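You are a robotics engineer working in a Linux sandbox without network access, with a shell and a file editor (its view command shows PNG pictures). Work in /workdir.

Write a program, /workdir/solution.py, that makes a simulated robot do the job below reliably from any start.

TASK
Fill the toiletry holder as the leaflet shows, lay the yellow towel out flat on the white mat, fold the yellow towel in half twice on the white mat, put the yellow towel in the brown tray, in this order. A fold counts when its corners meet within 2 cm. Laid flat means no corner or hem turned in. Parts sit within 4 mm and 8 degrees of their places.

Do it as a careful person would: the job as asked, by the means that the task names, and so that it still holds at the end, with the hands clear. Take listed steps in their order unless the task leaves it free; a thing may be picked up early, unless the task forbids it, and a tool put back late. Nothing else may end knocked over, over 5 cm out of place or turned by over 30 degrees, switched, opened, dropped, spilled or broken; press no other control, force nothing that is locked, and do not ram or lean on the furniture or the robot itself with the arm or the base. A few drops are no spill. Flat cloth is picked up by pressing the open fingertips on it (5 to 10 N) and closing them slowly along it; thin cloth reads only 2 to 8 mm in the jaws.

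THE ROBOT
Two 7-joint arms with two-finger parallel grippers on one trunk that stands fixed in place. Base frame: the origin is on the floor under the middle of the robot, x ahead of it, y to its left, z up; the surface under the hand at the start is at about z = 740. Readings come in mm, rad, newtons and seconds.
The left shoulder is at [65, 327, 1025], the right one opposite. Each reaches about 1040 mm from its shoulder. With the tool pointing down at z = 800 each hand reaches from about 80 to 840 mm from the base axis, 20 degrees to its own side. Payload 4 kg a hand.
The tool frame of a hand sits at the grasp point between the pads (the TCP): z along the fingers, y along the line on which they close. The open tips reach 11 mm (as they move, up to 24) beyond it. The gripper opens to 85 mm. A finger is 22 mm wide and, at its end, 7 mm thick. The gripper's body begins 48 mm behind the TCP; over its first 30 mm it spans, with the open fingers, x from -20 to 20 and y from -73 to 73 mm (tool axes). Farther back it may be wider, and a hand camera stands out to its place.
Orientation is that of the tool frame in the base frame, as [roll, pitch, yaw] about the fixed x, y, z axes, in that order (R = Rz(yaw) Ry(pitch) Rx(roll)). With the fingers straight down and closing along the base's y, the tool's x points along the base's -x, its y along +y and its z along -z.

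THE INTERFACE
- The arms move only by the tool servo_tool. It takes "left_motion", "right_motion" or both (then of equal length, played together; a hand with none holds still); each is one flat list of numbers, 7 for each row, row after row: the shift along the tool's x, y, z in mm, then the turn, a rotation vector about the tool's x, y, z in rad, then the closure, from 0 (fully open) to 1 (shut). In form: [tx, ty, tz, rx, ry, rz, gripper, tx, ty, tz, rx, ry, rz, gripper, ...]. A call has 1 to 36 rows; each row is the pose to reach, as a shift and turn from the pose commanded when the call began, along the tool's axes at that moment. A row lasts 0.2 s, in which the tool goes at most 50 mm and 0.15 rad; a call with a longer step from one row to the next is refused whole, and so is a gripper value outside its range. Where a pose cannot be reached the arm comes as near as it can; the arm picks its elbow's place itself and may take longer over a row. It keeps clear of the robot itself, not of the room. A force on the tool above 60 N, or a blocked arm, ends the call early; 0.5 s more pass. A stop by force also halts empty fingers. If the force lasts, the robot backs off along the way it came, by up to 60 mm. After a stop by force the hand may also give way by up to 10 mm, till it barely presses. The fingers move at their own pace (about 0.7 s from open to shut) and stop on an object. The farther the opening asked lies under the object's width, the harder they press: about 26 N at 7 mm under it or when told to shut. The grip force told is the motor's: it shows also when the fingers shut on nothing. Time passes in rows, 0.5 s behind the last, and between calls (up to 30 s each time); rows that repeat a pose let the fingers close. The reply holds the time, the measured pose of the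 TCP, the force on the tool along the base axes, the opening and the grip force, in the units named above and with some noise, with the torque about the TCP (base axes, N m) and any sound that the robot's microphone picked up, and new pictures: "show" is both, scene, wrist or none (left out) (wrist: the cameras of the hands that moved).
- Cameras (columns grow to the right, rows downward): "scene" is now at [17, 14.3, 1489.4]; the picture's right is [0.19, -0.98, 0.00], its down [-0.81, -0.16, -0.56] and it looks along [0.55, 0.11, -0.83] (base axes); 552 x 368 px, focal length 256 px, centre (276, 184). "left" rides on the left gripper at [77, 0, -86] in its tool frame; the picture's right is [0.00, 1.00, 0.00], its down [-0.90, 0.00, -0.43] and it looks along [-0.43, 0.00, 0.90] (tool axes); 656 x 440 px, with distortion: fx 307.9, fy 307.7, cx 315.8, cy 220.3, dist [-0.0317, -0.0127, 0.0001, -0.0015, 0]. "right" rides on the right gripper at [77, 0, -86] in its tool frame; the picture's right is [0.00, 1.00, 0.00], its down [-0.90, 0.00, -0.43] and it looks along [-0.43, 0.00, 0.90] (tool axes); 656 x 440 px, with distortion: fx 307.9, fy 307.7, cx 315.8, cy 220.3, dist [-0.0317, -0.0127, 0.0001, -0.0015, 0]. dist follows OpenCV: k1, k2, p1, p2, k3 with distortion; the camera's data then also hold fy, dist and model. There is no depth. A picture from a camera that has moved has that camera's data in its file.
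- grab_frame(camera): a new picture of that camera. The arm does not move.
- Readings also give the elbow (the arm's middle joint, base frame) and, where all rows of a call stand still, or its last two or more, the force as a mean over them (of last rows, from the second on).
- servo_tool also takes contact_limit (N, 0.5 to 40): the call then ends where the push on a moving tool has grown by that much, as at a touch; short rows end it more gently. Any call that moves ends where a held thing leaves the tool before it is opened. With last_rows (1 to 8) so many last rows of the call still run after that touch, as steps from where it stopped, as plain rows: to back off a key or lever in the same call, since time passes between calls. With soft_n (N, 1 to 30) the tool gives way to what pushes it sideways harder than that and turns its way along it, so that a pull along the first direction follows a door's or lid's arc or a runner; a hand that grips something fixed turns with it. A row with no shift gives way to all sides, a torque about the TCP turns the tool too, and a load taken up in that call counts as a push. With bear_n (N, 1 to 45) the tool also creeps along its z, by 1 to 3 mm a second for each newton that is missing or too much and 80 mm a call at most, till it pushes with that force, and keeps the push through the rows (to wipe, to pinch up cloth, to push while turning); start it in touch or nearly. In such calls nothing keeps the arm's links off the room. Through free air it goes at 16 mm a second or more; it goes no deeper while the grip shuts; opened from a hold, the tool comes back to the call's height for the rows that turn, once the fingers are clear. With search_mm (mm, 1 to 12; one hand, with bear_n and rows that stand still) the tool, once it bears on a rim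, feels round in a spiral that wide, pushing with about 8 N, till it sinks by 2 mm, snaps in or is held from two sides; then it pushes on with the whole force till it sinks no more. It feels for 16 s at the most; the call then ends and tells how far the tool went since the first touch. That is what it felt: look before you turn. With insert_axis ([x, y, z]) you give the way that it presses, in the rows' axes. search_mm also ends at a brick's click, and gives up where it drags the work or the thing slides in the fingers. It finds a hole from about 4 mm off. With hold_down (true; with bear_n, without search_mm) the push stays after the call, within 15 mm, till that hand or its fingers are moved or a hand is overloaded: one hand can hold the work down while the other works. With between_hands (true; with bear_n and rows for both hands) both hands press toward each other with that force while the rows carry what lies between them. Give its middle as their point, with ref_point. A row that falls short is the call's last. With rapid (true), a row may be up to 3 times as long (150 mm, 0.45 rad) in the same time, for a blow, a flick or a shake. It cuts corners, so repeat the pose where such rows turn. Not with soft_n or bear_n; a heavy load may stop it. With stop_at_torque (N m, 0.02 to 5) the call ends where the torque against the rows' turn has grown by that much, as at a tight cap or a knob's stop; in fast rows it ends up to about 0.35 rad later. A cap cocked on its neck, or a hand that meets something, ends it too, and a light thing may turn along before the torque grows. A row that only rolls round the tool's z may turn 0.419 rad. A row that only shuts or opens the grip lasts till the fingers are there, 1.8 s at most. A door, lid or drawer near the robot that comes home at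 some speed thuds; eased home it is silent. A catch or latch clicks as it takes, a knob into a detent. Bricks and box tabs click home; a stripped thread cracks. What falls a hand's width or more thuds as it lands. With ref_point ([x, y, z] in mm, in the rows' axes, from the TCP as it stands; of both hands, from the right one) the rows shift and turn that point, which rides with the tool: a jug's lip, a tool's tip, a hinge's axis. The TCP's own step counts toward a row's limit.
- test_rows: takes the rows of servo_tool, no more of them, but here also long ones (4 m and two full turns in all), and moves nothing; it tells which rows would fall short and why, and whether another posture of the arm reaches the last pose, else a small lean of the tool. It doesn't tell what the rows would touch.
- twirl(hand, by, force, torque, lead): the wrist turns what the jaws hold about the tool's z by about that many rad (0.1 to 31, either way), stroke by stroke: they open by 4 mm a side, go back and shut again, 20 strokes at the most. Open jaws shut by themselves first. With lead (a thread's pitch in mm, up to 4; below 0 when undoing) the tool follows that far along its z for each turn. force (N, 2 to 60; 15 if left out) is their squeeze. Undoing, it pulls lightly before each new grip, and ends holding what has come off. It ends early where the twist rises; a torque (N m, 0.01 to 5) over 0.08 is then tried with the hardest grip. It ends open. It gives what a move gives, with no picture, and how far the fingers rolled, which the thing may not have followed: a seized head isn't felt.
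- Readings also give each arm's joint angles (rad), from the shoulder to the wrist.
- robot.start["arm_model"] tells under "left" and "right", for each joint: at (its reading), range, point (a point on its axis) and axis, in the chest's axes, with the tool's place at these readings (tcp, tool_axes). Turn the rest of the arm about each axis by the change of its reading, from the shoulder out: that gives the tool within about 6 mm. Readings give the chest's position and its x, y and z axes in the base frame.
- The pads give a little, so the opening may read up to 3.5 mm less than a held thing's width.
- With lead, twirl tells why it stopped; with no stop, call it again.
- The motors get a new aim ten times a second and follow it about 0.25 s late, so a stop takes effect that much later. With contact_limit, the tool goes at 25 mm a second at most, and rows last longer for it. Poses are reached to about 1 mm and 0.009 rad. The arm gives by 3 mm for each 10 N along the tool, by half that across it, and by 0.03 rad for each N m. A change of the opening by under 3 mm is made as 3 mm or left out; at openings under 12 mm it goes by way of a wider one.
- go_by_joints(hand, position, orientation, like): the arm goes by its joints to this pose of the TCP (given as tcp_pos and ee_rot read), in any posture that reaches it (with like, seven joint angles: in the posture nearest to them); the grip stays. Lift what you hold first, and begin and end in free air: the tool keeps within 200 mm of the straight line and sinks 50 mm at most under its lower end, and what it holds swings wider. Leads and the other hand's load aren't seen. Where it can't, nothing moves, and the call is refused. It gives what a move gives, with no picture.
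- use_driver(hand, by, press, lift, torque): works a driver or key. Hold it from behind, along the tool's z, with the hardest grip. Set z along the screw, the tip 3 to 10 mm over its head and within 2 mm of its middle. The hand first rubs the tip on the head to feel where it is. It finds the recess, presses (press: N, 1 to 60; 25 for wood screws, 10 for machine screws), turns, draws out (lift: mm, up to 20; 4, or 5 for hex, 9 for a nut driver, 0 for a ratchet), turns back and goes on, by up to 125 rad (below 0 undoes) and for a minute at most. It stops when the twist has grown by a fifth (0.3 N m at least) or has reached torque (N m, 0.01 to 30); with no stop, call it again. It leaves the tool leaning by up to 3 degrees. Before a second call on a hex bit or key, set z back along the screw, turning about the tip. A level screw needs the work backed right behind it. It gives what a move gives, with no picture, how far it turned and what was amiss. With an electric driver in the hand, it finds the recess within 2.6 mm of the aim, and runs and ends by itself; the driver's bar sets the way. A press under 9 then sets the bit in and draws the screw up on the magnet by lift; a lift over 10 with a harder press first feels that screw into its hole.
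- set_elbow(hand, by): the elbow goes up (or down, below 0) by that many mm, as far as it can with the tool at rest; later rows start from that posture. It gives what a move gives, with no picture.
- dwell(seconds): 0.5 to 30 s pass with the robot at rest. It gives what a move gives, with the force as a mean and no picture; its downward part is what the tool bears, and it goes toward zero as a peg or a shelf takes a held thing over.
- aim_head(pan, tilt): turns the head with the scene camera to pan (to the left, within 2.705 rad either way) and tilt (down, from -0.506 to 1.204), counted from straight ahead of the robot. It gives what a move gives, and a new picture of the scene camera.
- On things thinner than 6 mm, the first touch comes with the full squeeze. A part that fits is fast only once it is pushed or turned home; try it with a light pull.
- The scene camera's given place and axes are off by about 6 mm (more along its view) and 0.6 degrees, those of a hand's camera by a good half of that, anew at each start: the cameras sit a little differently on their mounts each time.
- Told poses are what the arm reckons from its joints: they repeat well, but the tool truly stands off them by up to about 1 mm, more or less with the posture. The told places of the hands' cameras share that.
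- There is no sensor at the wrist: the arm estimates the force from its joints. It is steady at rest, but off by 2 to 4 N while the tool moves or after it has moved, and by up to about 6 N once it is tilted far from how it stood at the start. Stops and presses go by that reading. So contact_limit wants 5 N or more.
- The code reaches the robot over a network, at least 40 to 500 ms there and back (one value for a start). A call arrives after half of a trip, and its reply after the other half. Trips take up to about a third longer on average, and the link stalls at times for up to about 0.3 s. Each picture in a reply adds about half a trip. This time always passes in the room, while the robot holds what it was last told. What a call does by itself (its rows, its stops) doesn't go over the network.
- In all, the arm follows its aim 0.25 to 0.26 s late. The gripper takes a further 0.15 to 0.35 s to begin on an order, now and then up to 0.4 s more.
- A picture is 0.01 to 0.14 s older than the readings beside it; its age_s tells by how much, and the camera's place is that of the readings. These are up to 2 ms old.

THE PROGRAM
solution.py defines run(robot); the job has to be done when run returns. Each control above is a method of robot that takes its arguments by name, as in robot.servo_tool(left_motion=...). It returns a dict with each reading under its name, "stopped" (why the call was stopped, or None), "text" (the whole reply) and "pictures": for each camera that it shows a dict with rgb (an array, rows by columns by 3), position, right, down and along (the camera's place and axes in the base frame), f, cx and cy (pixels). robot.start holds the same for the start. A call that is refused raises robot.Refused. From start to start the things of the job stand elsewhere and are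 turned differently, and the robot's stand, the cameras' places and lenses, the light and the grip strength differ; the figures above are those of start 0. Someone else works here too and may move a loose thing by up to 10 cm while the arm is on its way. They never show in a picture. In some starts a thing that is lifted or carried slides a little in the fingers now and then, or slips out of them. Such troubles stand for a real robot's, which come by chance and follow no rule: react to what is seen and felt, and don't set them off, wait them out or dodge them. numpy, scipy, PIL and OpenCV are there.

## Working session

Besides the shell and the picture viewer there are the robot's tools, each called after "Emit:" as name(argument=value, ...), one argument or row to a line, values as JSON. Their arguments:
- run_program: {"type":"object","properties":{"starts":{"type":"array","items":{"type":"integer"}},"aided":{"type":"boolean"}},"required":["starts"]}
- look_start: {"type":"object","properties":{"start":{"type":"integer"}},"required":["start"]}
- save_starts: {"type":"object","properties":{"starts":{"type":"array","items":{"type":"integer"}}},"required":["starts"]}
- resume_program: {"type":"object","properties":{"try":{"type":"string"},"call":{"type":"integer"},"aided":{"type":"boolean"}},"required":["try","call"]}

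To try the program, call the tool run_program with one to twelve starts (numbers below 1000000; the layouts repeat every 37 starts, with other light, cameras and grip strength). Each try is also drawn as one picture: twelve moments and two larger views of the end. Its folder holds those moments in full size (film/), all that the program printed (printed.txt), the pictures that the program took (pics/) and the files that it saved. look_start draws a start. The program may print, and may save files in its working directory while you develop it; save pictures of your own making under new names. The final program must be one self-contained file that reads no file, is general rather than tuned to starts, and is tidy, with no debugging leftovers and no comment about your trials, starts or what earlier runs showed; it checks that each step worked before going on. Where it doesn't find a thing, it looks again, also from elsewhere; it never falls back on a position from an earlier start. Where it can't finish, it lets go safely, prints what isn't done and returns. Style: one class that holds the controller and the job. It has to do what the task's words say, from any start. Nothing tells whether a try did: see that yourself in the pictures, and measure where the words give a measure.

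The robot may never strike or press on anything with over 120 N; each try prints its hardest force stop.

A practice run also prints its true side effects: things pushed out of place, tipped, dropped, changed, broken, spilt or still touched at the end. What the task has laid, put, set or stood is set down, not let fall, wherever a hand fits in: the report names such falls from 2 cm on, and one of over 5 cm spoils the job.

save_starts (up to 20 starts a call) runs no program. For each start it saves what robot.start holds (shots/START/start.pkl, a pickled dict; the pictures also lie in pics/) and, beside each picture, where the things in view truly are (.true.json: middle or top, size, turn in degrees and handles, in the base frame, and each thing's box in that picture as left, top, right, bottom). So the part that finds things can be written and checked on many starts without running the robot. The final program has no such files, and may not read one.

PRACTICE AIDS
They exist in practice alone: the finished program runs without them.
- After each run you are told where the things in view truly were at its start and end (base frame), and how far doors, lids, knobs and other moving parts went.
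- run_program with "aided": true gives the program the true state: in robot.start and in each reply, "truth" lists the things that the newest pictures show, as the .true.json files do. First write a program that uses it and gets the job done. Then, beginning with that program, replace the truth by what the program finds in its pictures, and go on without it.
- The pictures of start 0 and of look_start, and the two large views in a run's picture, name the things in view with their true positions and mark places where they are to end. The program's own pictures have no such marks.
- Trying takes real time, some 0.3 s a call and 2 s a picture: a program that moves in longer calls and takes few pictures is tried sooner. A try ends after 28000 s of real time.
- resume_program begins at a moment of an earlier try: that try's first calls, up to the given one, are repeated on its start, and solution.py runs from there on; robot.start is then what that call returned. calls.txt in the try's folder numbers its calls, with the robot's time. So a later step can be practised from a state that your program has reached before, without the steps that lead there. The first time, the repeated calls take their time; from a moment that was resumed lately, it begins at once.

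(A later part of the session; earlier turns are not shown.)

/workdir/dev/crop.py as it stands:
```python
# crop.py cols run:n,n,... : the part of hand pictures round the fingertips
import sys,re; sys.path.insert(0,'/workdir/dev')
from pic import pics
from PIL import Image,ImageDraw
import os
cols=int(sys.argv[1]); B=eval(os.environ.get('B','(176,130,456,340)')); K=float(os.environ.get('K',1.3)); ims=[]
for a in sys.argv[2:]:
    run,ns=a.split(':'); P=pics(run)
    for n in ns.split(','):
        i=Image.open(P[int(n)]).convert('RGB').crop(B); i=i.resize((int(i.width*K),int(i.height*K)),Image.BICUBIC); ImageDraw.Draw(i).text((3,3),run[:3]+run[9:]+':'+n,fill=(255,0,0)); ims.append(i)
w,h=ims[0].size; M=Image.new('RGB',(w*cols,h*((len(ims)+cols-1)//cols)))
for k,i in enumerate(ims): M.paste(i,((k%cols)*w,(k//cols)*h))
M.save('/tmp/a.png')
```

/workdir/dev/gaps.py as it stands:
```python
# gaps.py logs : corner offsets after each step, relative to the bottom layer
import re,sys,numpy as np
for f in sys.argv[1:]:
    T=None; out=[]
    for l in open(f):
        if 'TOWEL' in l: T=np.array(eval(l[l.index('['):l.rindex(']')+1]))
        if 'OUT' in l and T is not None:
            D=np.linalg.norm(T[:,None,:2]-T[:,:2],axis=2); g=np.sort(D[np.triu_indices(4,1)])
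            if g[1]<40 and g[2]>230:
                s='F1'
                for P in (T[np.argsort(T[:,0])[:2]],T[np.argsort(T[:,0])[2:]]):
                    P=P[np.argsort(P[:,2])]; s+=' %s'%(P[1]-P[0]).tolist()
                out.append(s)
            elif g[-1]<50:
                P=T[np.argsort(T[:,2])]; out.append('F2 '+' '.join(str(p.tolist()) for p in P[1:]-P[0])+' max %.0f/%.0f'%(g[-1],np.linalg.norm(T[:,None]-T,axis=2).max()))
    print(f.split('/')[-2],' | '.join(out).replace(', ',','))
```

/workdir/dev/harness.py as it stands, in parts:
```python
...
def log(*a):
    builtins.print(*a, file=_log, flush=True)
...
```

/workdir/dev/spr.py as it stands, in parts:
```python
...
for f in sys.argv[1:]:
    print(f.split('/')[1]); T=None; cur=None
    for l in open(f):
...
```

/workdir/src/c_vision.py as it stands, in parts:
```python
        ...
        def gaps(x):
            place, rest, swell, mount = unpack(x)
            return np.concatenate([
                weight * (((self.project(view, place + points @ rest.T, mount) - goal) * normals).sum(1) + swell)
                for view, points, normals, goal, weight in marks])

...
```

```bash
cd /workdir; cat > dev/s2.sh <<'E'
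#!/bin/bash
# s2.sh run : one line of steps per start, then the corner offsets
for f in /workdir/runs/$1*/log.txt; do echo -n "$(basename $(dirname $f)) $(grep -E '^[0-9]+ ' $f | tail -1 | awk '{print $1, $NF"s"}'): "; grep -E "OUT|SAY|Error|Refused" $f | grep -v "raise " | sed -E 's/.*OUT from ([0-9]+) area ([0-9.]+) box \[ *([0-9]+)\. +([0-9]+)\.\] fill ([0-9.]+).*folds ([A-Za-z0-9]+).*/\1:\2,\3x\4,\6/; s/None/-/; s/ *SAY (Trying again: )?/!/' | cut -c1-110 | tr '\n' ' '; echo; done; python3 /workdir/dev/gaps.py /workdir/runs/$1*/log.txt
E
chmod +x dev/s2.sh; sed -i "s/f.split('\/')\[1\]/f.split('\/')[-2]/" dev/gaps.py; dev/s2.sh 075
```

```text
075_start1 206 817s: 124:0.43,164x329,- 142:0.97,298x298,0 162:0.52,308x151,1 182:0.26,155x155,2 198:0.26,156x157,2 !Done. 
075_start12 210 831s: 131:0.43,164x328,- 148:0.96,295x298,0 167:0.51,305x149,1 186:0.25,154x150,2 202:0.23,133x162,- !Done. 
075_start13 224 1076s: 124:0.43,163x329,- 141:0.60,314x198,- 160:0.96,300x292,0 180:0.50,305x149,1 200:0.26,159x150,2 216:0.22,133x155,- !Done. 
075_start15 276 1263s: !the soap does not go in. 160:0.43,158x339,- 177:0.75,295x243,- 195:0.76,230x299,- 214:0.97,297x297,0 233:0.50,310x147,1 252:0.26,162x152,2 268:0.22,130x158,- !Done. 
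075_start16 230 1044s: 131:0.43,164x328,- 149:0.62,311x210,- 168:0.96,299x291,0 187:0.50,303x149,1 206:0.26,159x152,2 222:0.25,144x157,2 !Done. 
075_start17 479 1892s: !the holder does not stay in place. !the holder does not stay in place. !the holder does not stay in place. !the holder does not stay in place. !the holder does not stay in place. !the holder does not stay in place. !the holder does not stay in place. !the holder does not stay in place. !the holder does not stay in place. !the holder does not stay in place. !Not done: filling the holder; making room for the towel; spreading, folding and putting away the towel; check 
075_start19 452 1540s: !the holder does not stay in place. !the holder does not stay in place. !the purple has slid in the fingers. !the purple has slid in the fingers. !the purple has slid in the fingers. 369:0.43,164x329,- 388:0.97,298x297,0 409:0.52,306x150,1 428:0.26,155x151,2 444:0.24,145x155,2 !Done. 
075_start6 387 1586s: !the soap does not go in. !the holder does not stay in place. !the holder does not stay in place. 266:0.43,164x329,- 285:0.78,295x261,- 305:0.77,300x257,- 325:0.98,298x297,0 344:0.52,307x153,1 363:0.26,152x152,2 379:0.25,143x164,- !Done. 
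075_start1 F1 [14,-4,16] [16,0,7] | F2 [16,0,3] [26,7,4] [16,12,16] max 27/27 | F2 [13,0,4] [18,8,6] [4,8,17] max 20/21
075_start12 F1 [14,6,15] [9,2,7] | F2 [9,1,6] [-6,2,15] [14,8,15] max 21/22 | F2 [5,-2,5] [9,3,10] [0,1,16] max 9/16
075_start13 F1 [11,-4,15] [7,2,15] | F2 [7,0,5] [11,-3,11] [0,3,22] max 13/22 | F2 [5,0,5] [10,-3,9] [0,-1,28] max 10/28
075_start15 F1 [14,-8,13] [12,3,14] | F2 [28,5,8] [10,-1,8] [9,20,29] max 28/36 | F2 [-27,-7,0] [-15,-5,2] [-6,12,23] max 28/36
075_start16 F1 [8,-3,16] [8,5,15] | F2 [21,-4,4] [7,3,4] [10,5,25] max 21/27 | F2 [-20,5,2] [-14,7,4] [-1,10,17] max 21/25
075_start17 
075_start19 F1 [14,1,16] [14,-1,6] | F2 [13,0,4] [21,4,6] [11,1,23] max 21/26 | F2 [-8,-10,5] [-4,-5,10] [-11,-15,16] max 19/25
075_start6 F1 [15,-2,15] [12,-1,7] | F2 [12,0,4] [19,5,9] [14,6,23] max 20/28 | F2 [-5,-3,6] [0,3,10] [-9,4,17] max 10/20
```

```bash
cd /workdir; cat src/d_holder.py
```

```text
    # ---------------------------------------------------------------- looking around

    def make_room(self, hand):
        """Park the other hand."""
        other = HANDS[hand == "left"]
        side = 1 if other == "left" else -1
        park = np.array([430, 480 * side, 1030, 90 * side, 0, 0, self.opening[other]], float)
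        if np.linalg.norm(self.pose(other)[:3] - park[:3]) > 20:
            self.travel(other, park)

    def search(self, names):
        """Look over the table from one place after another until all the named things are seen."""
        for name in names:
            self.seen.pop(name, None)
        for hand, x, y, yaw in (("left", 560, 460, 90), ("left", 520, 600, 60), ("left", 600, 280, 90),
                                ("left", 430, 380, 0), ("left", 700, 450, 20), ("left", 560, 120, 45),
                                ("left", 480, 720, 90), ("right", 560, -150, -60), ("right", 560, -420, -60)):
            self.make_room(hand)
            self.travel(hand, self.within_reach(hand, np.array([x, y, 1090, yaw, 0, 0, self.opening[hand]], float)))
            view = self.look(hand)
            for name in names:
                known = self.seen.get(name, {"merit": 1.05})["merit"]
                thing = known < 1.5 and self.find(view, name)
                if thing and thing["merit"] > known:
                    self.seen[name] = thing
            if all(name in self.seen for name in names):
                return
        raise Setback("not found: " + ", ".join(name for name in names if name not in self.seen))

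    def inspect(self, name, stance):
        """Look at a thing from right above it, following it if it has been moved. Returns the view."""
        for _ in range(5):
            if name not in self.seen:
                self.search([name])
            place = self.seen[name]["place"]
            pose = stance(self.seen[name])
            self.travel("left", self.within_reach("left", self.changed(
                self.over("left", place, 1010, pose[3], pose[4:6]), opening=pose[6])))
            view = self.look("left")
            thing = self.find(view, name, place)
            if thing is None:
                del self.seen[name]
                continue
            self.seen[name] = thing
            if np.linalg.norm(thing["place"][:2] - place[:2]) < 30:
                return view
        raise Setback(f"lost sight of the {name}")

    def calibrate(self, hand, name):
        """Learn how a hand's camera sits, and just where a thing is, by rolling the hand above it."""
        for _ in range(3):
            if name not in self.seen:
                self.search([name])
            self.make_room(hand)
            place = self.seen.pop(name)["place"]
            views = []
            for roll in (-90, 0, 90):
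                yaw = bearing(place - SHOULDER[hand]) + roll
                self.travel(hand, self.within_reach(hand, np.array([*place[:2], 880, yaw, 0, 0, FULL_OPENING])), 880)
                views.append(self.look(hand))
            sights = [sight for sight in (self.find(view, name, place) for view in views) if sight]
            if len(sights) > 1:
                self.seen[name] = thing = sights[-1]
                if np.ptp([sight["place"] for sight in sights], axis=0).max() < 25:
                    for reaches in ((20, 12, 6), (6, 3, 2.5)):
                        thing = self.fit(views, name, self.grounded(name, thing), (20, 20, 0.1, 1, 1, 10), reaches,
                                         calibrate=True)
                    if thing["support"] > 0.6:
                        self.seen[name] = thing
                        return
                    self.mount[hand] = np.zeros(6)
        raise Setback(f"could not measure the {name}")

    def survey(self):
        for hand in ("right", "left"):
            self.take_posture(hand)
        self.search(["holder", "mat", *LEAFLET])
        self.calibrate("left", "holder")

    # ---------------------------------------------------------------- filling the holder

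    def track_holder(self, view):
        """Update the holder's place, and that of the parts in it. Tells whether it stands where it was expected."""
        holder = self.fit([view], "holder", self.seen["holder"], (3, 3, 0.1, 0.05, 0.05, 2), (5, 3, 2.5))
        if holder["support"] > 0.55:
            self.seen["holder"] = holder
            self.seen.update({name: self.seat(name) for name in self.filled})
        return holder["support"] > 0.55

    def view_holder(self):
        """Look at the holder from high above, following it if it has been moved. Returns the view."""
        for _ in range(4):
            place, lengthwise = self.seen["holder"]["place"], self.seen["holder"]["turn"][:, 0]
            self.travel("left", self.within_reach("left", self.over("left", place, 1080, 90)))
            view = self.look("left")
            if self.track_holder(view):
                return view
            for name in self.filled:
                self.seen.pop(name, None)
            holder = self.find(view, "holder", place, 220)
            if holder is None:
                self.search(["holder"])
                holder = self.seen["holder"]
            else:
                holder = self.fit([view], "holder", holder, (5, 5, 1, 1, 1, 3), (4, 2.5))
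            if self.filled and holder["turn"][:, 0] @ lengthwise < 0:
                holder["turn"] = holder["turn"] @ turn(180 * UP)
            self.seen["holder"] = self.grounded("holder", holder)
            self.seen.update({name: self.seat(name) for name in self.filled})
        raise Setback("the holder does not stay in place")

    def seat(self, name, height=-RECESS_DEPTH, roll=0):
        """A part's place and turn when its foot is this high above the rim of its recess."""
        holder = self.seen["holder"]
        middle = HOLDER_SIZE[2] / 2 + height + self.shapes[name][-1][:, 2].max()
        return {"place": holder["place"] + holder["turn"] @ [*LEAFLET[name], middle], "roll": roll,
                "turn": holder["turn"] @ turn(roll * UP)}

    def is_seated(self, view, name):
        seat = self.seat(name)
        part = self.fit([view], name, seat, (4, 4, 1, 2, 2, 4))
        return part["support"] > 0.35 and np.linalg.norm(part["place"] - seat["place"]) < 5

    @staticmethod
    def stands(thing):
        return thing["turn"][2, 2] > 0.7

    def merit(self, pose, name):
        """How well the left hand can stand at a pose and rise from it; 0 is as good as need be."""
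        reach = min(self.slack("left", self.changed(pose, lift * UP)) for lift in (0, 110))
        return min(reach, 0) * 20 + min(reach - 15, 0) * 0.1 + min(self.clearance(pose, [name]) - 6, 0)

    def grips(self, name, thing):
        """Poses that take a part, the handiest first: by its top if it stands, from its top's side if it lies."""
        place, axis = thing["place"], thing["turn"][:, 2]
        opening = 42
        if not self.stands(thing):
            body = self.shapes[name][0] @ thing["turn"].T
            opening = np.ptp(body @ unit(np.cross(axis, UP))) + 24
            floor = max(place[2] - min(np.ptp(body[:, 2]) / 2, 25), TABLE)
            options = [(np.append(place[:2] + 4 * heading(top), floor + 4 + abs(lean) / 5 + abs(aside) / 3),
                        top + skew + side, -lean * heading(top + skew) + aside * heading(top + skew + 90))
                       for skew in (0, -22, 22) for aside in (0, -12, 12)
                       for lean in (40, 30, 50, 15, 0, -20, -35, -50) for side in (0, 180)
                       for top in bearing(axis) + np.array([0, 180] if name == "soap" else [0])]
        elif name == "soap":
            ends = [heading(bearing(thing["turn"][:, 0]) + end) for end in (0, 180)]
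            options = [(place + [*(-10 * end), 8], bearing(end), lean * end)
                       for lean in (12, 20, 4, 28, -12, 36, -20, -28, -36) for end in ends]
        else:
            outward = unit((place - SHOULDER["left"])[:2])
            options = [(place + 25 * UP, yaw, (0, 0)) for yaw in (90, 120, -90)] + [
                (place + 28 * UP, bearing(outward), lean * outward) for lean in (20, 26, 32, 38, 44)]
        return [self.pose_at("left", tips, frame([0, 0, 0, yaw, *lean]), opening) for tips, yaw, lean in options]

    def carried(self, held, goal):
        """The hand's pose that brings a held part to a goal."""
        change = goal["turn"] @ held["turn"].T
        grip = held["grip"]
        return self.pose_at("left", goal["place"] + change @ (grip[:3] - held["place"]), change @ frame(grip), grip[6])

    def resting_places(self, name, thing):
        """Ways to leave a part on a free spot of the mat: upright, or else lying with its top toward the arm."""
        others = [other["place"][:2] for key, other in self.seen.items() if key not in (name, "mat")]
        spots = [self.seen["mat"]["place"][:2] + [x, y] for x in (0, -60, 50) for y in (0, -80)]
        spot = max(spots, key=lambda spot: min(min(np.linalg.norm(spot - other) for other in others), 260))
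        turns = [(turn(roll * UP), 0) for roll in range(0, 360, 20)]
        if name == "soap" and not self.stands(thing):
            turns += [(upright @ turn((180, 0, 0)), 0) for upright, _ in turns]
        if not self.stands(thing):
            home = bearing(SHOULDER["left"][:2] - spot) - bearing(thing["turn"][:, 2])
            turns += [(turn((home + off) * UP) @ thing["turn"], 25 + abs(off) / 10) for off in range(-90, 91, 30)]
        return [{"turn": rest, "cost": cost,
                 "place": self.grounded(name, {"place": spot, "turn": rest})["place"] + MAT_SIZE[2] * UP}
                for rest, cost in turns]

    def destinations(self, name, thing):
        if not self.stands(thing):
            return self.resting_places(name, thing)
        return [self.seat(name, roll=roll) for roll in range(0, 360, 180 if name == "soap" else 20)]

    def best_goal(self, name, held, goals):
        """The goal to which the hand brings a held part best, and its merit."""
        def merit(goal):
            pose = self.changed(self.carried(held, goal), opening=held["width"] + 8)
            lean = np.linalg.norm(pose[4:6])
            backward = -pose[4:6] @ unit((pose[:3] - SHOULDER["left"])[:2])
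            return (self.merit(pose, name) - goal.get("cost", 0) - abs(pose[3] - held["grip"][3]) / 200
                    - max(backward - 25, 0) - 3 * max(lean - 65, 0))

        return max(((goal, merit(goal)) for goal in goals), key=lambda option: option[1])

    def best_grip(self, name, thing):
        best, goals = (None, -np.inf), self.destinations(name, thing)
        for rank, grip in enumerate(self.grips(name, thing)):
            merit = self.merit(grip, name) * 3 - 0.15 * min(rank, 50 + rank / 4)
            if merit > best[1]:
                merit += self.best_goal(name, dict(thing, grip=grip, width=grip[6] - 21), goals)[1]
                best = max(best, (grip, merit), key=lambda option: option[1])
        if best[1] < -150:
            raise Setback(f"the hand cannot get at the {name}")
        return best[0]

    def take(self, name):
        """Pick a part up and note how it sits in the hand."""
        above = self.inspect(name, lambda thing: self.best_grip(name, thing) if self.stands(thing)
                             else np.array([0, 0, 0, 90, 0, 0, FULL_OPENING]))
        thing = self.seen[name]
        grip = self.best_grip(name, thing)
        self.travel("left", self.changed(grip, 42 * UP), 860 if self.stands(thing) else 925)
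        close = self.look("left")
        check = self.fit([close], name, thing, (5, 5, 0.3, 0.1, 0.1, 5))
        if check["support"] < 0.3 or np.linalg.norm(check["place"] - thing["place"]) > 6:
            raise Setback(f"the {name} has moved")
        thing = self.fit([above, close], name, thing, (5, 5, 1, 0.1, 0.1, 5), (3, 2.5))
        grip = min(self.grips(name, thing), key=lambda pose: np.linalg.norm(pose - grip))
        self.move({"left": [self.changed(grip, 22 * UP)]}, step=5, rest=0, contact_limit=8)
        self.follow({"left": [grip]}, step=4, contact_limit=8)
        if self.pose("left")[2] > grip[2] + 6:
            raise Setback(f"something is in the way of the {name}")
        self.set_opening("left", 13)
        grip = self.pose("left")
        sideways = frame(grip)[:, 1]
        if not self.stands(thing):
            skew = wrap(bearing(sideways) - bearing(thing["turn"][:, 2]) - 90, 180)
        else:
            skew = wrap(bearing(sideways) - bearing(thing["turn"][:, 1]), 180) if name == "soap" else 0
        rest = turn(skew * UP) @ thing["turn"]
        pinched = self.shapes[name][-1 if self.stands(thing) else 0] @ rest.T
        if abs(self.width("left") - np.ptp(pinched[:, :2] @ unit(sideways[:2]))) > 6:
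            raise Setback(f"missed the {name}")
        self.held = {"name": name, "grip": grip, "width": self.width("left"), "turn": rest,
                     "place": thing["place"] + sideways * ((grip[:3] - thing["place"]) @ sideways)}
        view = self.look("left")
        points, normals = self.outline(view, name, self.held["place"], self.held["turn"])
        pixels = self.project(view, self.held["place"] + points @ self.held["turn"].T)
        offset, weight = self.edges(view, name, pixels, normals, 6)
        ends = (weight > 0.5) & (abs(normals[:, 1]) > 0.7) & (points[:, 2] > 20)
        self.held["marks"] = ((pixels + offset[:, None] * normals)[ends], normals[ends])

    def holds_part(self):
        return self.held is not None and self.width("left") > self.held["width"] - 5

    def check_hold(self, view):
        """Make sure that the part still sits in the fingers as it did when they closed."""
        held, now = self.held, self.pose("left")
        if not self.holds_part():
            raise Setback(f"the {held['name']} has slipped out")
        change = frame(now) @ frame(held["grip"]).T
        self.seen[held["name"]] = {"place": now[:3] + change @ (held["place"] - held["grip"][:3]),
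                                   "turn": change @ held["turn"]}
        if len(held["marks"][0]) > 4:
            offset, weight = self.edges(view, held["name"], *held["marks"], 16)
            if (weight > 0.5).sum() > 2 and np.median(abs(offset[weight > 0.5])) > 3:
                raise Setback(f"the {held['name']} has slid in the fingers")

    def insert(self):
        """Carry the held part to the holder and set it into its recess."""
        def pose(height):
            return self.carried(self.held, self.seat(name, height, roll))

        def is_in():
            return self.pose("left")[2] < pose(-RECESS_DEPTH / 2)[2]

        def in_line():
            view = self.look("left")
            self.check_hold(view)
            return self.track_holder(view)

        name = self.held["name"]
        for _ in range(4):
            roll = self.best_goal(name, self.held, self.destinations(name, self.held))[0]["roll"]
            self.travel("left", pose(85))
            if in_line():
                self.move({"left": [pose(22)]}, step=25)
                if in_line():
                    break
            del self.seen[name]
            self.view_holder()
        else:
            raise Setback("the holder does not stay in place")
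        self.follow({"left": [pose(5)]}, step=4, rest=2, contact_limit=8)
        self.follow({"left": [pose(-RECESS_DEPTH - 12)]}, step=2.5, rest=0, contact_limit=7)
        down = (frame(self.pose("left")).T @ -self.seen["holder"]["turn"][:, 2]).tolist()
        for feel in ({}, {"search_mm": 6}):
            if self.holds_part() and not is_in():
                self.play({"left": [self.pose("left")] * 12}, bear_n=10, insert_axis=down, **feel)
        if not is_in():
            raise Setback(f"the {name} does not go in")
        if self.pose("left")[2] > pose(3 - RECESS_DEPTH)[2]:
            self.follow({"left": [self.changed(self.pose("left"), -14 * UP)]}, step=2.5, rest=0, contact_limit=8)
        self.release_part()

    def release_part(self):
        self.set_opening("left", min(self.held["width"] + (8 if self.held["name"] == "soap" else 12), FULL_OPENING))
        self.held = None
        self.move({"left": [self.changed(self.pose("left"), z=885)]}, step=25)

    def set_down(self):
        """Set the held part down on the mat, upright if the grip allows."""
        name, now = self.held["name"], self.pose("left")
        self.move({"left": [self.within_reach("left", self.changed(now, z=max(now[2], 935)))]}, step=25)
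        goal = self.best_goal(name, self.held, self.resting_places(name, self.held))[0]
        pose = self.carried(self.held, goal)
        self.travel("left", self.changed(pose, 30 * UP), 935)
        self.follow({"left": [self.changed(pose, -8 * UP)]}, step=2.5, rest=0, contact_limit=6)
        self.release_part()
        self.seen[name] = goal

    def free_left_hand(self):
        """After a setback: set down what is still held, and rise."""
        if self.holds_part():
            try:
                return self.set_down()
            except Setback:
                if self.holds_part():
                    raise
        self.held = None
        self.set_opening("left", min(max(self.width("left") + 8, 42), FULL_OPENING))
        now = self.pose("left")
        self.move({"left": [self.within_reach("left", self.changed(now, z=max(now[2], 925)))]}, step=25)

    def place_part(self, name):
        for _ in range(10):
            try:
                self.take(name)
                if not self.stands(self.held):
                    self.set_down()
                    continue
                self.insert()
                self.seen[name] = self.seat(name)
                view = self.look("left")
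                if not self.track_holder(view):
                    view = self.view_holder()
            except Setback as setback:
                print(f"Trying again: {setback}.")
                self.free_left_hand()
                view = self.view_holder()
            if self.is_seated(view, name):
                self.filled.append(name)
                self.seen[name] = self.seat(name)
                return
        raise Setback(f"the {name} could not be put into the holder")

    def room_on_mat(self):
        """How far to the left of the mat's middle the holder begins."""
        holder = self.seen["holder"]
        return (holder["place"] + self.shapes["holder"][0] @ holder["turn"].T - self.seen["mat"]["place"])[:, 1].min()

    def nudge_holder(self, distance):
        """Push the holder to the left with the two fingertips, one on each side of its middle."""
        holder = self.seen["holder"]
        touches = []
        for x in (28, -28):
            line = np.array([[x, y, 0] for y in range(-120, 0)])
            inside = (abs(line @ holder["turn"]) <= np.array(HOLDER_SIZE) / 2).all(1)
            touches.append((holder["place"] + line[inside.argmax()])[:2])
        inward = across(unit(touches[0] - touches[1]))
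        touch = np.array([*(np.mean(touches, 0) - 11 * inward), TABLE + 8, bearing(-inward), *(15 * inward),
                          min(np.linalg.norm(touches[0] - touches[1]), FULL_OPENING)])
        before, after = (self.changed(touch, [0, y, 0]) for y in (-16, distance))
        self.travel("left", self.changed(before, [*(-20 * inward), 70]))
        if self.track_holder(self.look("left")):
            self.move({"left": [self.changed(before, 20 * UP), before]}, step=10, rest=0, contact_limit=10)
            self.move({"left": [after]}, step=5, contact_limit=25)
            self.seen["holder"] = dict(holder, place=holder["place"] + [0, distance, 0])
            self.move({"left": [self.changed(after, [*(-15 * inward), 0]), self.changed(after, [*(-30 * inward), 110])]})

    def clear_mat(self):
        """Shift the holder, by no more than a few centimetres, if it stands in the towel's way."""
        room = self.room_on_mat()
        goal = self.seen["holder"]["place"][1] + max(min(195 - room, 43), 125 - room)
        for _ in range(3):
            distance = goal - self.seen["holder"]["place"][1]
            if distance > 12:
                try:
                    self.nudge_holder(distance)
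                except Setback as setback:
                    print(f"Trying again: {setback}.")
                    self.free_left_hand()
                self.fill_holder()

    def fill_holder(self):
        """Set the missing parts in, in the leaflet's order, until one look shows them all seated."""
        for _ in range(4):
            for name in LEAFLET:
                if name not in self.filled:
                    self.place_part(name)
            self.make_room("left")
            view = self.view_holder()
            self.filled = [name for name in LEAFLET if self.is_seated(view, name)]
            if len(self.filled) == len(LEAFLET):
                return
        raise Setback("not all parts are in the holder")
```

```bash
cd /workdir; grep -n -E "SAY|  !|TRUE (pink|toil)|best_grip|track_holder" runs/075_start17/log.txt | sed -n 8,50p | cut -c1-190
```

```text
104:  . track_holder [<left 38>] -> True
109:  . track_holder [<left 40>] -> True
119:  . track_holder [<left 45>] -> True
122:  . best_grip [blue, {[701.3 454.3 783. ] yaw 0.1 tilt 0.0 score 0.66 support 0.82}] -> [701.3 454.3 808.   90.    0.    0.   42. ]
128:  . best_grip [blue, {[710.2 454.8 783. ] yaw -0.6 tilt 0.0 score 0.72 support 0.73}] -> [710.2 454.8 811.   10.9  19.6   3.8  42. ]
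143:  . track_holder [<left 55>] -> True
148:  . track_holder [<left 57>] -> True
159:  . track_holder [<left 62>] -> True
162:  . best_grip [purple, {[588.6 427.4 783. ] yaw 0.0 tilt 0.0 score 0.65 support 0.82}] -> [588.6 427.4 808.   90.    0.    0.   42. ]
168:  . best_grip [purple, {[595.1 427.1 783. ] yaw 0.3 tilt 0.0 score 0.73 support 0.79}] -> [595.1 427.1 808.   90.    0.    0.   42. ]
182:  . track_holder [<left 72>] -> True
187:  . track_holder [<left 74>] -> True
197:  . track_holder [<left 79>] -> True
200:  . best_grip [red, {[638.9 316.2 783. ] yaw 0.1 tilt 0.0 score 0.74 support 0.88}] -> [638.9 316.2 808.   90.    0.    0.   42. ]
206:  . best_grip [red, {[646.2 314.1 783. ] yaw 0.3 tilt 0.0 score 0.79 support 0.83}] -> [646.2 314.1 808.   90.    0.    0.   42. ]
222:  . track_holder [<left 89>] -> True
227:  . track_holder [<left 91>] -> True
237:  . track_holder [<left 96>] -> True
240:  . best_grip [soap, {[524.5 451.8 762.5] yaw 8.3 tilt 0.0 score 0.83 support 0.78}] -> [514.6 450.3 770.5   8.3  19.8   2.9  42. ]
247:  . best_grip [soap, {[529.  452.8 762.5] yaw 7.2 tilt 0.0 score 0.89 support 0.94}] -> [519.1 451.5 770.5   7.2  19.8   2.5  42. ]
255:      TRUE pink soap bar [529.0, 452.0, 763.0] -173.0 0
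259:      TRUE pink soap bar [426.0, 397.0, 876.0] 101.0 0
262:  . track_holder [<left 106>] -> True
264:      TRUE pink soap bar [426.0, 399.0, 814.0] 101.0 1
267:  . track_holder [<left 108>] -> False
269:      TRUE pink soap bar [410.0, 344.0, 960.0] -90.0 19
272:  . track_holder [<left 110>] -> True
274:      TRUE pink soap bar [426.0, 398.0, 875.0] 101.0 0
276:      TRUE pink soap bar [426.0, 398.0, 876.0] 101.0 0
278:  . track_holder [<left 112>] -> True
280:      TRUE pink soap bar [426.0, 398.0, 813.0] 101.0 1
283:  . track_holder [<left 114>] -> False
285:      TRUE pink soap bar [409.0, 345.0, 959.0] -90.0 20
288:  . track_holder [<left 116>] -> True
290:      TRUE pink soap bar [425.0, 398.0, 876.0] 101.0 0
293:  . track_holder [<left 118>] -> True
295:      TRUE pink soap bar [427.0, 398.0, 813.0] 101.0 0
298:  . track_holder [<left 120>] -> False
300:      TRUE pink soap bar [408.0, 344.0, 960.0] -90.0 20
302:      TRUE pink soap bar [408.0, 345.0, 960.0] -90.0 20
304:  . track_holder [<left 122>] -> True
306:      TRUE pink soap bar [425.0, 398.0, 876.0] 101.0 0
308:      TRUE pink soap bar [425.0, 399.0, 876.0] 101.0 0
```

```bash
cd /workdir; cat src/c_vision.py | sed -n 1,215p; for s in 17 19 6; do grep -B2 -E "track_holder.*False" runs/075_start$s/log.txt | grep -E "^  . (fit|track)" | cut -c1-230 | head -4; done
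```

```text
    # ---------------------------------------------------------------- cameras

    def look(self, camera):
        reply = self.robot.grab_frame(camera=camera)
        self.state.update(reply)
        return self.view_of(camera, reply["pictures"][camera])

    def view_of(self, camera, picture):
        """A picture in white light, with its camera's data."""
        dist = picture.get("dist")
        view = {"camera": camera, "origin": np.array(picture["position"], float),
                "axes": np.array([picture[k] for k in ("right", "down", "along")], float).T,
                "focal": np.array([picture["f"], picture.get("fy") or picture["f"]], float),
                "centre": np.array([picture["cx"], picture["cy"]], float),
                "dist": np.zeros(5) if dist is None else np.array(dist, float)}
        rgb = cv2.GaussianBlur(np.asarray(picture["rgb"], np.float32) / 255, (0, 0), 0.6)
        if camera not in self.gain:
            table = self.from_above(view, rgb, (650, 50), 600, TABLE, 8).reshape(-1, 3)
            table = table[table[:, 1] > 0.24]
            redness = table[:, 0] / table[:, 1]
            self.gain[camera] = TABLE_RGB / np.median(table[redness < np.percentile(redness, 8) + 0.05], axis=0)
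        view["rgb"] = (rgb * self.gain[camera]).astype(np.float32)
        view["hsv"] = cv2.cvtColor(view["rgb"], cv2.COLOR_RGB2HSV)
        return view

    def lens(self, view, mount=None):
        """The camera's place and axes, corrected for how it sits on its mount."""
        mount = self.mount[view["camera"]] if mount is None else mount
        return view["origin"] + view["axes"] @ mount[:3], view["axes"] @ turn(mount[3:])

    def project(self, view, points, mount=None):
        origin, axes = self.lens(view, mount)
        local = (points - origin) @ axes
        x, y = np.moveaxis(local[..., :2] / np.maximum(local[..., 2:], 1e-3), -1, 0).clip(-1.6, 1.6)
        k1, k2, p1, p2, k3 = view["dist"]
        r = np.minimum(x * x + y * y, 2.0)
        radial = 1 + r * (k1 + r * (k2 + r * k3))
        return view["centre"] + view["focal"] * np.stack(
            [x * radial + 2 * p1 * x * y + p2 * (r + 2 * x * x), y * radial + p1 * (r + 2 * y * y) + 2 * p2 * x * y], -1)

    def onto(self, view, pixel, z):
        """Where the ray through a pixel meets the level z."""
        origin, axes = self.lens(view)
        flat = ((np.asarray(pixel, float) - view["centre"]) / view["focal"]).reshape(1, 1, 2)
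        ray = axes @ np.append(cv2.undistortPoints(flat, np.eye(3), view["dist"]), 1)
        return origin + ray * (z - origin[2]) / min(ray[2], -1e-3)

    @staticmethod
    def sample(image, pixels, outside=0.0):
        return cv2.remap(np.asarray(image, np.float32), pixels.astype(np.float32), None, cv2.INTER_LINEAR,
                         borderMode=cv2.BORDER_CONSTANT, borderValue=(outside,) * 3)

    def from_above(self, view, image, middle, half, z, scale, outside=0.0):
        """The image laid on the level z; columns run along x and rows along y."""
        steps = np.arange(-round(half / scale), round(half / scale) + 1) * scale
        x, y = np.meshgrid(middle[0] + steps, middle[1] + steps)
        return self.sample(image, self.project(view, np.stack([x, y, np.full_like(x, z, float)], -1)), outside)

    @staticmethod
    def mask(view, name):
        hue, tolerance, pale, strong, dark = COLOURS[name]
        h, s, v = np.moveaxis(view["hsv"], -1, 0)
        mask = (abs(wrap(h - hue)) <= tolerance) & (s >= pale) & (s <= strong) & (v >= dark)
        if name == "orange":
            mask |= (abs(h - 29) <= 4) & (s > 0.5) & (v >= dark)  # yellower where the light falls on it
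        if name == "holder" and mask.any():
            mask &= v > 0.66 * np.percentile(v[mask], 80)  # its recesses are darker
        return mask

    @staticmethod
    def likeness(view, name):
        """An image that drops at the outline of the named thing."""
        rgb = view["rgb"]
        if name == "mat":
            return rgb[..., 0] / 2
        chroma = rgb.max(-1) - rgb.min(-1)
        off = np.radians(abs(wrap(view["hsv"][..., 0] - COLOURS[name][0])))
        if name in ("holder", "towel", "tray"):
            return chroma * np.cos(off)
        return np.maximum(chroma * (np.cos(off) - 1.5 * np.sin(off)), -0.02)

    # ---------------------------------------------------------------- finding rigid things

    @staticmethod
    def rests(name):
        """For each side that a thing can lie on, the upright one first, the turns that it can have."""
        half, full = range(0, 180, 10), range(0, 360, 12)
        sides = {"soap": [((0, 0, 0), half), ((90, 0, 0), half), ((0, 90, 0), half)],
                 "holder": [((0, 0, 0), range(0, 360, 4))], "tray": [((0, 0, 0), range(-45, 45, 4))],
                 "mat": [((0, 0, 0), range(-12, 13, 3))]}.get(name, [((0, 0, 0), [0]), ((0, 90, 0), full)])
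        return [[turn(yaw * UP) @ turn(side) for yaw in yaws] for side, yaws in sides]

    @staticmethod
    def recess(name):
        """The rim of a part's recess, in the holder's frame."""
        if name == "soap":
            rim = np.array([[26, 11, 0], [-26, 11, 0], [-26, -11, 0], [26, -11, 0]])
        else:
            rim = ring(17, 0)
        return rim + [*LEAFLET[name], HOLDER_SIZE[2] / 2]

    def spot(self, view, name, rests, near, within):
        """The place and turn at which the thing's silhouette best covers its colour, or None."""
        mask = self.mask(view, name)
        blobs = cv2.morphologyEx(mask.astype(np.uint8), cv2.MORPH_CLOSE, np.ones((5, 5)))
        _, _, stats, middles = cv2.connectedComponentsWithStats(blobs)
        hidden = (view["hsv"][..., 2] < 0.22) & (view["hsv"][..., 1] < 0.25)
        for other in LEAFLET:
            hidden |= self.mask(view, other)
        evidence = np.where(hidden & ~mask, 0.3, mask)
        cloud = np.vstack(self.shapes[name])
        size = np.linalg.norm(cloud, axis=1).max()
        origin = self.lens(view)[0]
        best, tried = (0.3, None), 0
        for i in np.argsort(-stats[1:, cv2.CC_STAT_AREA])[:12] + 1:
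            guess = self.onto(view, middles[i], TABLE + min(cloud[:, 2].max(), 40))
            area = stats[i, cv2.CC_STAT_AREA] * (np.linalg.norm(guess - origin) / view["focal"][0]) ** 2
            astray = near is not None and np.linalg.norm(guess[:2] - near[:2]) > within
            if astray or not (280 < guess[0] < 1050 and abs(guess[1]) < 850) or area < 0.08 * size ** 2:
                continue
            scale = max(size / 45, 1.5)
            shown = self.from_above(view, evidence, guess, 3 * size, guess[2], scale, 0.3)
            for rest in rests:
                place = np.append(guess[:2], TABLE - (cloud @ rest.T)[:, 2].min())
                stencil = self.stencil(name, place, rest, origin, guess[2], scale, round(2 * size / scale))
                _, score, _, at = cv2.minMaxLoc(cv2.matchTemplate(shown, stencil, cv2.TM_CCORR))
                if score > best[0]:
                    shift = (np.array(at) - (len(shown) - len(stencil)) / 2) * scale
                    best = (score, {"place": place + [*shift, 0], "turn": rest, "score": score,
                                    "covered": score * np.sum(stencil > 0)})
            tried += 1
            if tried == 4:
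                break
        return best[1]

    def stencil(self, name, place, rest, origin, z, scale, half):
        """Weights for a thing's shadow on the level z, cast from the camera: plus inside, minus around."""
        def fill(points, value):
            rays = place + points @ rest.T - origin
            shadow = (origin + rays * (z - origin[2]) / rays[:, 2:])[:, :2]
            corners = np.round(((shadow - place[:2]) / scale + half) * 8).astype(np.int32)
            cv2.fillConvexPoly(inside, cv2.convexHull(corners), value, shift=3)

        inside = np.zeros((2 * half + 1, 2 * half + 1), np.uint8)
        for part in self.shapes[name]:
            fill(part[part[:, 2] > 0] if name == "holder" else part, 1)
        around = cv2.dilate(inside, np.ones((9, 9)))
        if name == "holder":
            for part in LEAFLET:
                fill(self.recess(part), 0)
        around -= inside
        if name in BOTTLES and rest[2, 2] < 0.7:
            fill(np.vstack([ring(16, -LABEL / 2), ring(16, LABEL / 2)]), 0)
        return (inside / max(inside.sum(), 1) - around / max(around.sum(), 1)).astype(np.float32)

    def outline(self, view, name, place, rest):
        """Points of the thing, in its own frame, that lie on its outline, with the outline's outward normals."""
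        def trace(cloud, sign=1):
            pixels = self.project(view, place + cloud @ rest.T)
            hull = cv2.convexHull(pixels.astype(np.float32), returnPoints=False).ravel()
            for a, b in zip(hull, np.roll(hull, -1)):
                side = pixels[b] - pixels[a]
                count = int(min(np.linalg.norm(side), 600) / 3) + 1
                for t in (np.arange(count) + 0.5) / count:
                    points.append(cloud[a] + t * (cloud[b] - cloud[a]))
                    normals.append(-sign * unit(across(side)))
            return pixels[hull].astype(np.float32)

        points, normals = [], []
        hulls = [trace(part) for part in self.shapes[name]]
        pixels = self.project(view, place + np.array(points) @ rest.T)
        keep = [all(cv2.pointPolygonTest(hull, tuple(p), True) < 0.5 for hull in hulls) for p in pixels]
        if name == "holder":
            for part in LEAFLET:
                if part not in self.filled:
                    trace(self.recess(part), -1)
        points, normals = np.array(points), np.array(normals)
        keep = np.append(keep, np.ones(len(points) - len(keep), bool))
        if name in BOTTLES:  # the glossy foot of a standing bottle mirrors the table
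            keep &= points[:, 2] > -30 if rest[2, 2] > 0.7 else abs(points[:, 2]) > LABEL / 2
        keep &= ~self.hidden(view, name, place + points @ rest.T)
        return points[keep], normals[keep]

    def hidden(self, view, name, points):
        """Which points lie outside the picture, behind the fingers, or behind a part other than the named one."""
        pixels, origin = self.project(view, points), self.lens(view)[0]
        _, saturation, value = self.sample(view["hsv"], pixels[None])[0].T
        hidden = (value < 0.2) | ((value < 0.34) & (saturation < 0.15))
        for other, part in self.seen.items():
            if other in LEAFLET and other != name:
                cloud = part["place"] + np.vstack(self.shapes[other]) @ part["turn"].T
                hull = cv2.convexHull(self.project(view, cloud).astype(np.float32))
                behind = np.linalg.norm(points - origin, axis=1) > np.linalg.norm(part["place"] - origin) - 15
                hidden[behind] |= np.array([cv2.pointPolygonTest(hull, tuple(p), True) > -2 for p in pixels[behind]], bool)
        return hidden

    def edges(self, view, name, pixels, normals, reach):
        """For each pixel: how far along its normal the thing's edge lies, and how clear it is (0 to 1)."""
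        steps = np.arange(-reach - 1, reach + 1.1, 0.5)
        rays = pixels[:, None] + steps[:, None] * normals[:, None]
        profile = self.sample(self.likeness(view, name), rays, np.nan)
        drop = np.nan_to_num(profile[:, :-4] - profile[:, 4:])
        rows, k = np.arange(len(drop)), drop[:, 1:-1].argmax(1) + 1
        before, peak, after = drop[rows, k - 1], drop[rows, k], drop[rows, k + 1]
        offset = steps[k + 2] + np.clip(0.25 * (after - before) / np.maximum(2 * peak - before - after, 1e-6), -0.5, 0.5)
        within = self.sample(self.mask(view, name), (pixels + (offset - 3)[:, None] * normals)[None])[0] > 0.5
        beyond = self.sample(view["hsv"], (pixels + (offset + 3)[:, None] * normals)[None])[0]
        finger = (beyond[:, 2] < 0.27) & (beyond[:, 1] < 0.18)
        clear = within & ~finger & (peak >= np.maximum(before, after)) & (peak > 0.015)
        return offset, clear * np.minimum(peak / 0.06, 1)

    def fit(self, views, name, thing, loose=(20, 20, 0.3, 0.1, 0.1, 10), reaches=(7, 4, 2.5, 2.5), axes=np.eye(3),
            calibrate=False):
        """Lay the thing's outline on the edges in the views.

  . fit [[<left 108>], holder, {[408.8 339.9 754.3] yaw 100.9 tilt 0.2 score 0.75 support 0.62}, [3, 3, 0.10, 0.05, 0.05, 2], [5, 3, 2.50]] -> {[408.5 339.7 754.3] yaw 100.9 tilt 0.2 score 0.75 support 0.42}
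  . track_holder [<left 108>] -> False
  . fit [[<left 114>], holder, {[408.9 339.9 754.3] yaw 100.8 tilt 0.2 score 0.75 support 0.64}, [3, 3, 0.10, 0.05, 0.05, 2], [5, 3, 2.50]] -> {[408.5 340.  754.3] yaw 100.8 tilt 0.2 score 0.75 support 0.44}
  . track_holder [<left 114>] -> False
  . fit [[<left 23>], holder, {[470.6 385.2 754.2] yaw -91.9 tilt 0.2 score 0.52 support 0.81}, [3, 3, 0.10, 0.05, 0.05, 2], [5, 3, 2.50]] -> {[470.5 385.6 754.2] yaw -91.7 tilt 0.2 score 0.52 support 0.51}
  . track_holder [<left 23>] -> False
  . fit [[<left 25>], holder, {[470.6 385.2 754.2] yaw -91.9 tilt 0.2 score 0.52 support 0.81}, [3, 3, 0.10, 0.05, 0.05, 2], [5, 3, 2.50]] -> {[470.5 385.4 754.2] yaw -91.9 tilt 0.2 score 0.52 support 0.20}
  . track_holder [<left 25>] -> False
  . fit [[<left 57>], holder, {[610.7 236.3 755.7] yaw 3.4 tilt 1.6 score 0.72 support 0.95}, [3, 3, 0.10, 0.05, 0.05, 2], [5, 3, 2.50]] -> {[610.2 236.6 755.7] yaw 3.6 tilt 1.6 score 0.72 support 0.41}
  . track_holder [<left 57>] -> False
  . fit [[<left 61>], holder, {[610.8 236.8 755.7] yaw 3.5 tilt 1.6 score 0.72 support 0.92}, [3, 3, 0.10, 0.05, 0.05, 2], [5, 3, 2.50]] -> {[610.6 236.5 755.7] yaw 3.6 tilt 1.6 score 0.72 support 0.53}
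  . track_holder [<left 61>] -> False
```

```bash
cd /workdir; sed -n 215,280p src/c_vision.py; B="(100,40,560,380)" K=1.1 python3 dev/crop.py 3 075_start17:106,108 075_start19:23,25 075_start6:57,61; grep -E "^  . fit .*holder" runs/075_start19/log.txt | sed -E 's/.*<left ([0-9]+)>.*support ([0-9.]+)\}$/\1:\2/' | tr '\n' ' ' | cut -c1-900
```

```text
        loose tells how far it may shift along and turn about the axes. With calibrate, the camera's
        seat on its mount is fitted too.
        """
        camera = views[0]["camera"]
        spread = np.array([*loose, 0.5] + ([3, 3, 5, 0.4, 0.4, 0.4] if calibrate else []), float)

        def unpack(x):
            change = x * spread
            return (thing["place"] + axes @ change[:3], turn(axes @ change[3:6]) @ thing["turn"], change[6],
                    change[7:] if calibrate else None)

        def gaps(x):
            place, rest, swell, mount = unpack(x)
            return np.concatenate([
                weight * (((self.project(view, place + points @ rest.T, mount) - goal) * normals).sum(1) + swell)
                for view, points, normals, goal, weight in marks])

        def misfit(x):
            gap = gaps(x)
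            return np.append(2.5 * x, np.sign(gap) * tolerance * np.sqrt(np.log1p((gap / tolerance) ** 2)))

        x = np.zeros(len(spread))
        x[7:] = self.mount[camera][:len(x) - 7] / spread[7:]
        for reach in reaches:
            place, rest = unpack(x)[:2]
            marks, total, tolerance = [], 0, max(reach / 3, 0.8)
            for view in views:
                points, normals = self.outline(view, name, place, rest)
                if len(points):
                    pixels = self.project(view, place + points @ rest.T)
                    offset, weight = self.edges(view, name, pixels, normals, reach)
                    goal, good = pixels + offset[:, None] * normals, weight > 0
                    marks.append((view, points[good], normals[good], goal[good], weight[good]))
                    total += len(points)
            if total < 8:
                return dict(thing, support=0)
            x = least_squares(misfit, x, max_nfev=15).x
            if calibrate:
                self.mount[camera] = unpack(x)[3]
        place, rest = unpack(x)[:2]
        return dict(thing, place=place, turn=rest, support=(abs(gaps(x)) < 1).sum() / total)

    def grounded(self, name, thing):
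        """The thing with its lowest point on the table."""
        lowest = (np.vstack(self.shapes[name]) @ thing["turn"].T)[:, 2].min()
        return dict(thing, place=np.append(thing["place"][:2], TABLE - lowest))

    def find(self, view, name, near=None, within=170):
        """The thing's place and turn as one view shows them, or None."""
        options = []
        for side, rests in enumerate(self.rests(name)):
            guess = self.spot(view, name, rests, near, within)
            if guess is None:
                continue
            thing = self.fit([view], name, guess)
            if name in LEAFLET and near is not None and thing["support"] < 0.5 and guess["score"] > 0.55:
                propped = self.fit([view], name, guess, (20, 20, 20, 10, 10, 10), (12, 7, 4, 2.5))
                if propped["support"] > thing["support"] + 0.25:
                    thing = propped
            options.append(dict(thing, merit=thing["score"] + thing["support"] - 0.2 * (side > 0)))
        return max((thing for thing in options if thing["merit"] > 0.75), default=None,
                   key=lambda thing: thing["merit"] + 0.5 * np.log(thing["covered"]))
7:0.65 9:0.76 11:0.96 13:0.69 13:0.81 13:0.81 23:0.51 25:0.20 27:0.51 33:0.80 35:0.29 43:0.87 45:0.80 47:0.77 49:0.91 54:0.23 56:0.20 58:0.51 66:0.99 68:0.85 78:0.63 80:0.35 82:0.54 82:0.53 82:0.53 84:0.78 86:0.48 88:0.35 96:0.88 98:0.86 100:0.83 102:0.25 104:0.87 106:0.71 108:0.26 110:0.74 117:0.92 127:0.25 129:0.87 131:0.46 133:0.68 135:0.59 137:0.89 142:0.87 152:0.83 154:0.59 159:0.91 169:0.34 171:0.71 173:0.41 175:0.47 175:0.46 175:0.45 177:0.78 179:0.73 181:0.51 183:0.60 185:0.49 187:0.56 194:0.39 194:0.39 196:0.25 200:0.75 202:0.54 202:0.52 202:0.52 204:0.75 214:0.73 223:0.38 223:0.37 225:0.68 227:0.92 237:0.34 239:0.59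 241:0.50 243:0.21 249:0.82 251:0.20 253:0.63 255:0.38 263:0.58 265:0.80 267:0.70 276:0.63 286:0.87 295:0.33 295:0.32 305:0.66 307:0.91 317:0.68 319:0.66 324:0.90 334:0.86 336:0.93 341:0.87 351:0.80 353:0.87 358:0.87 360:0.99 449:0.99 
```

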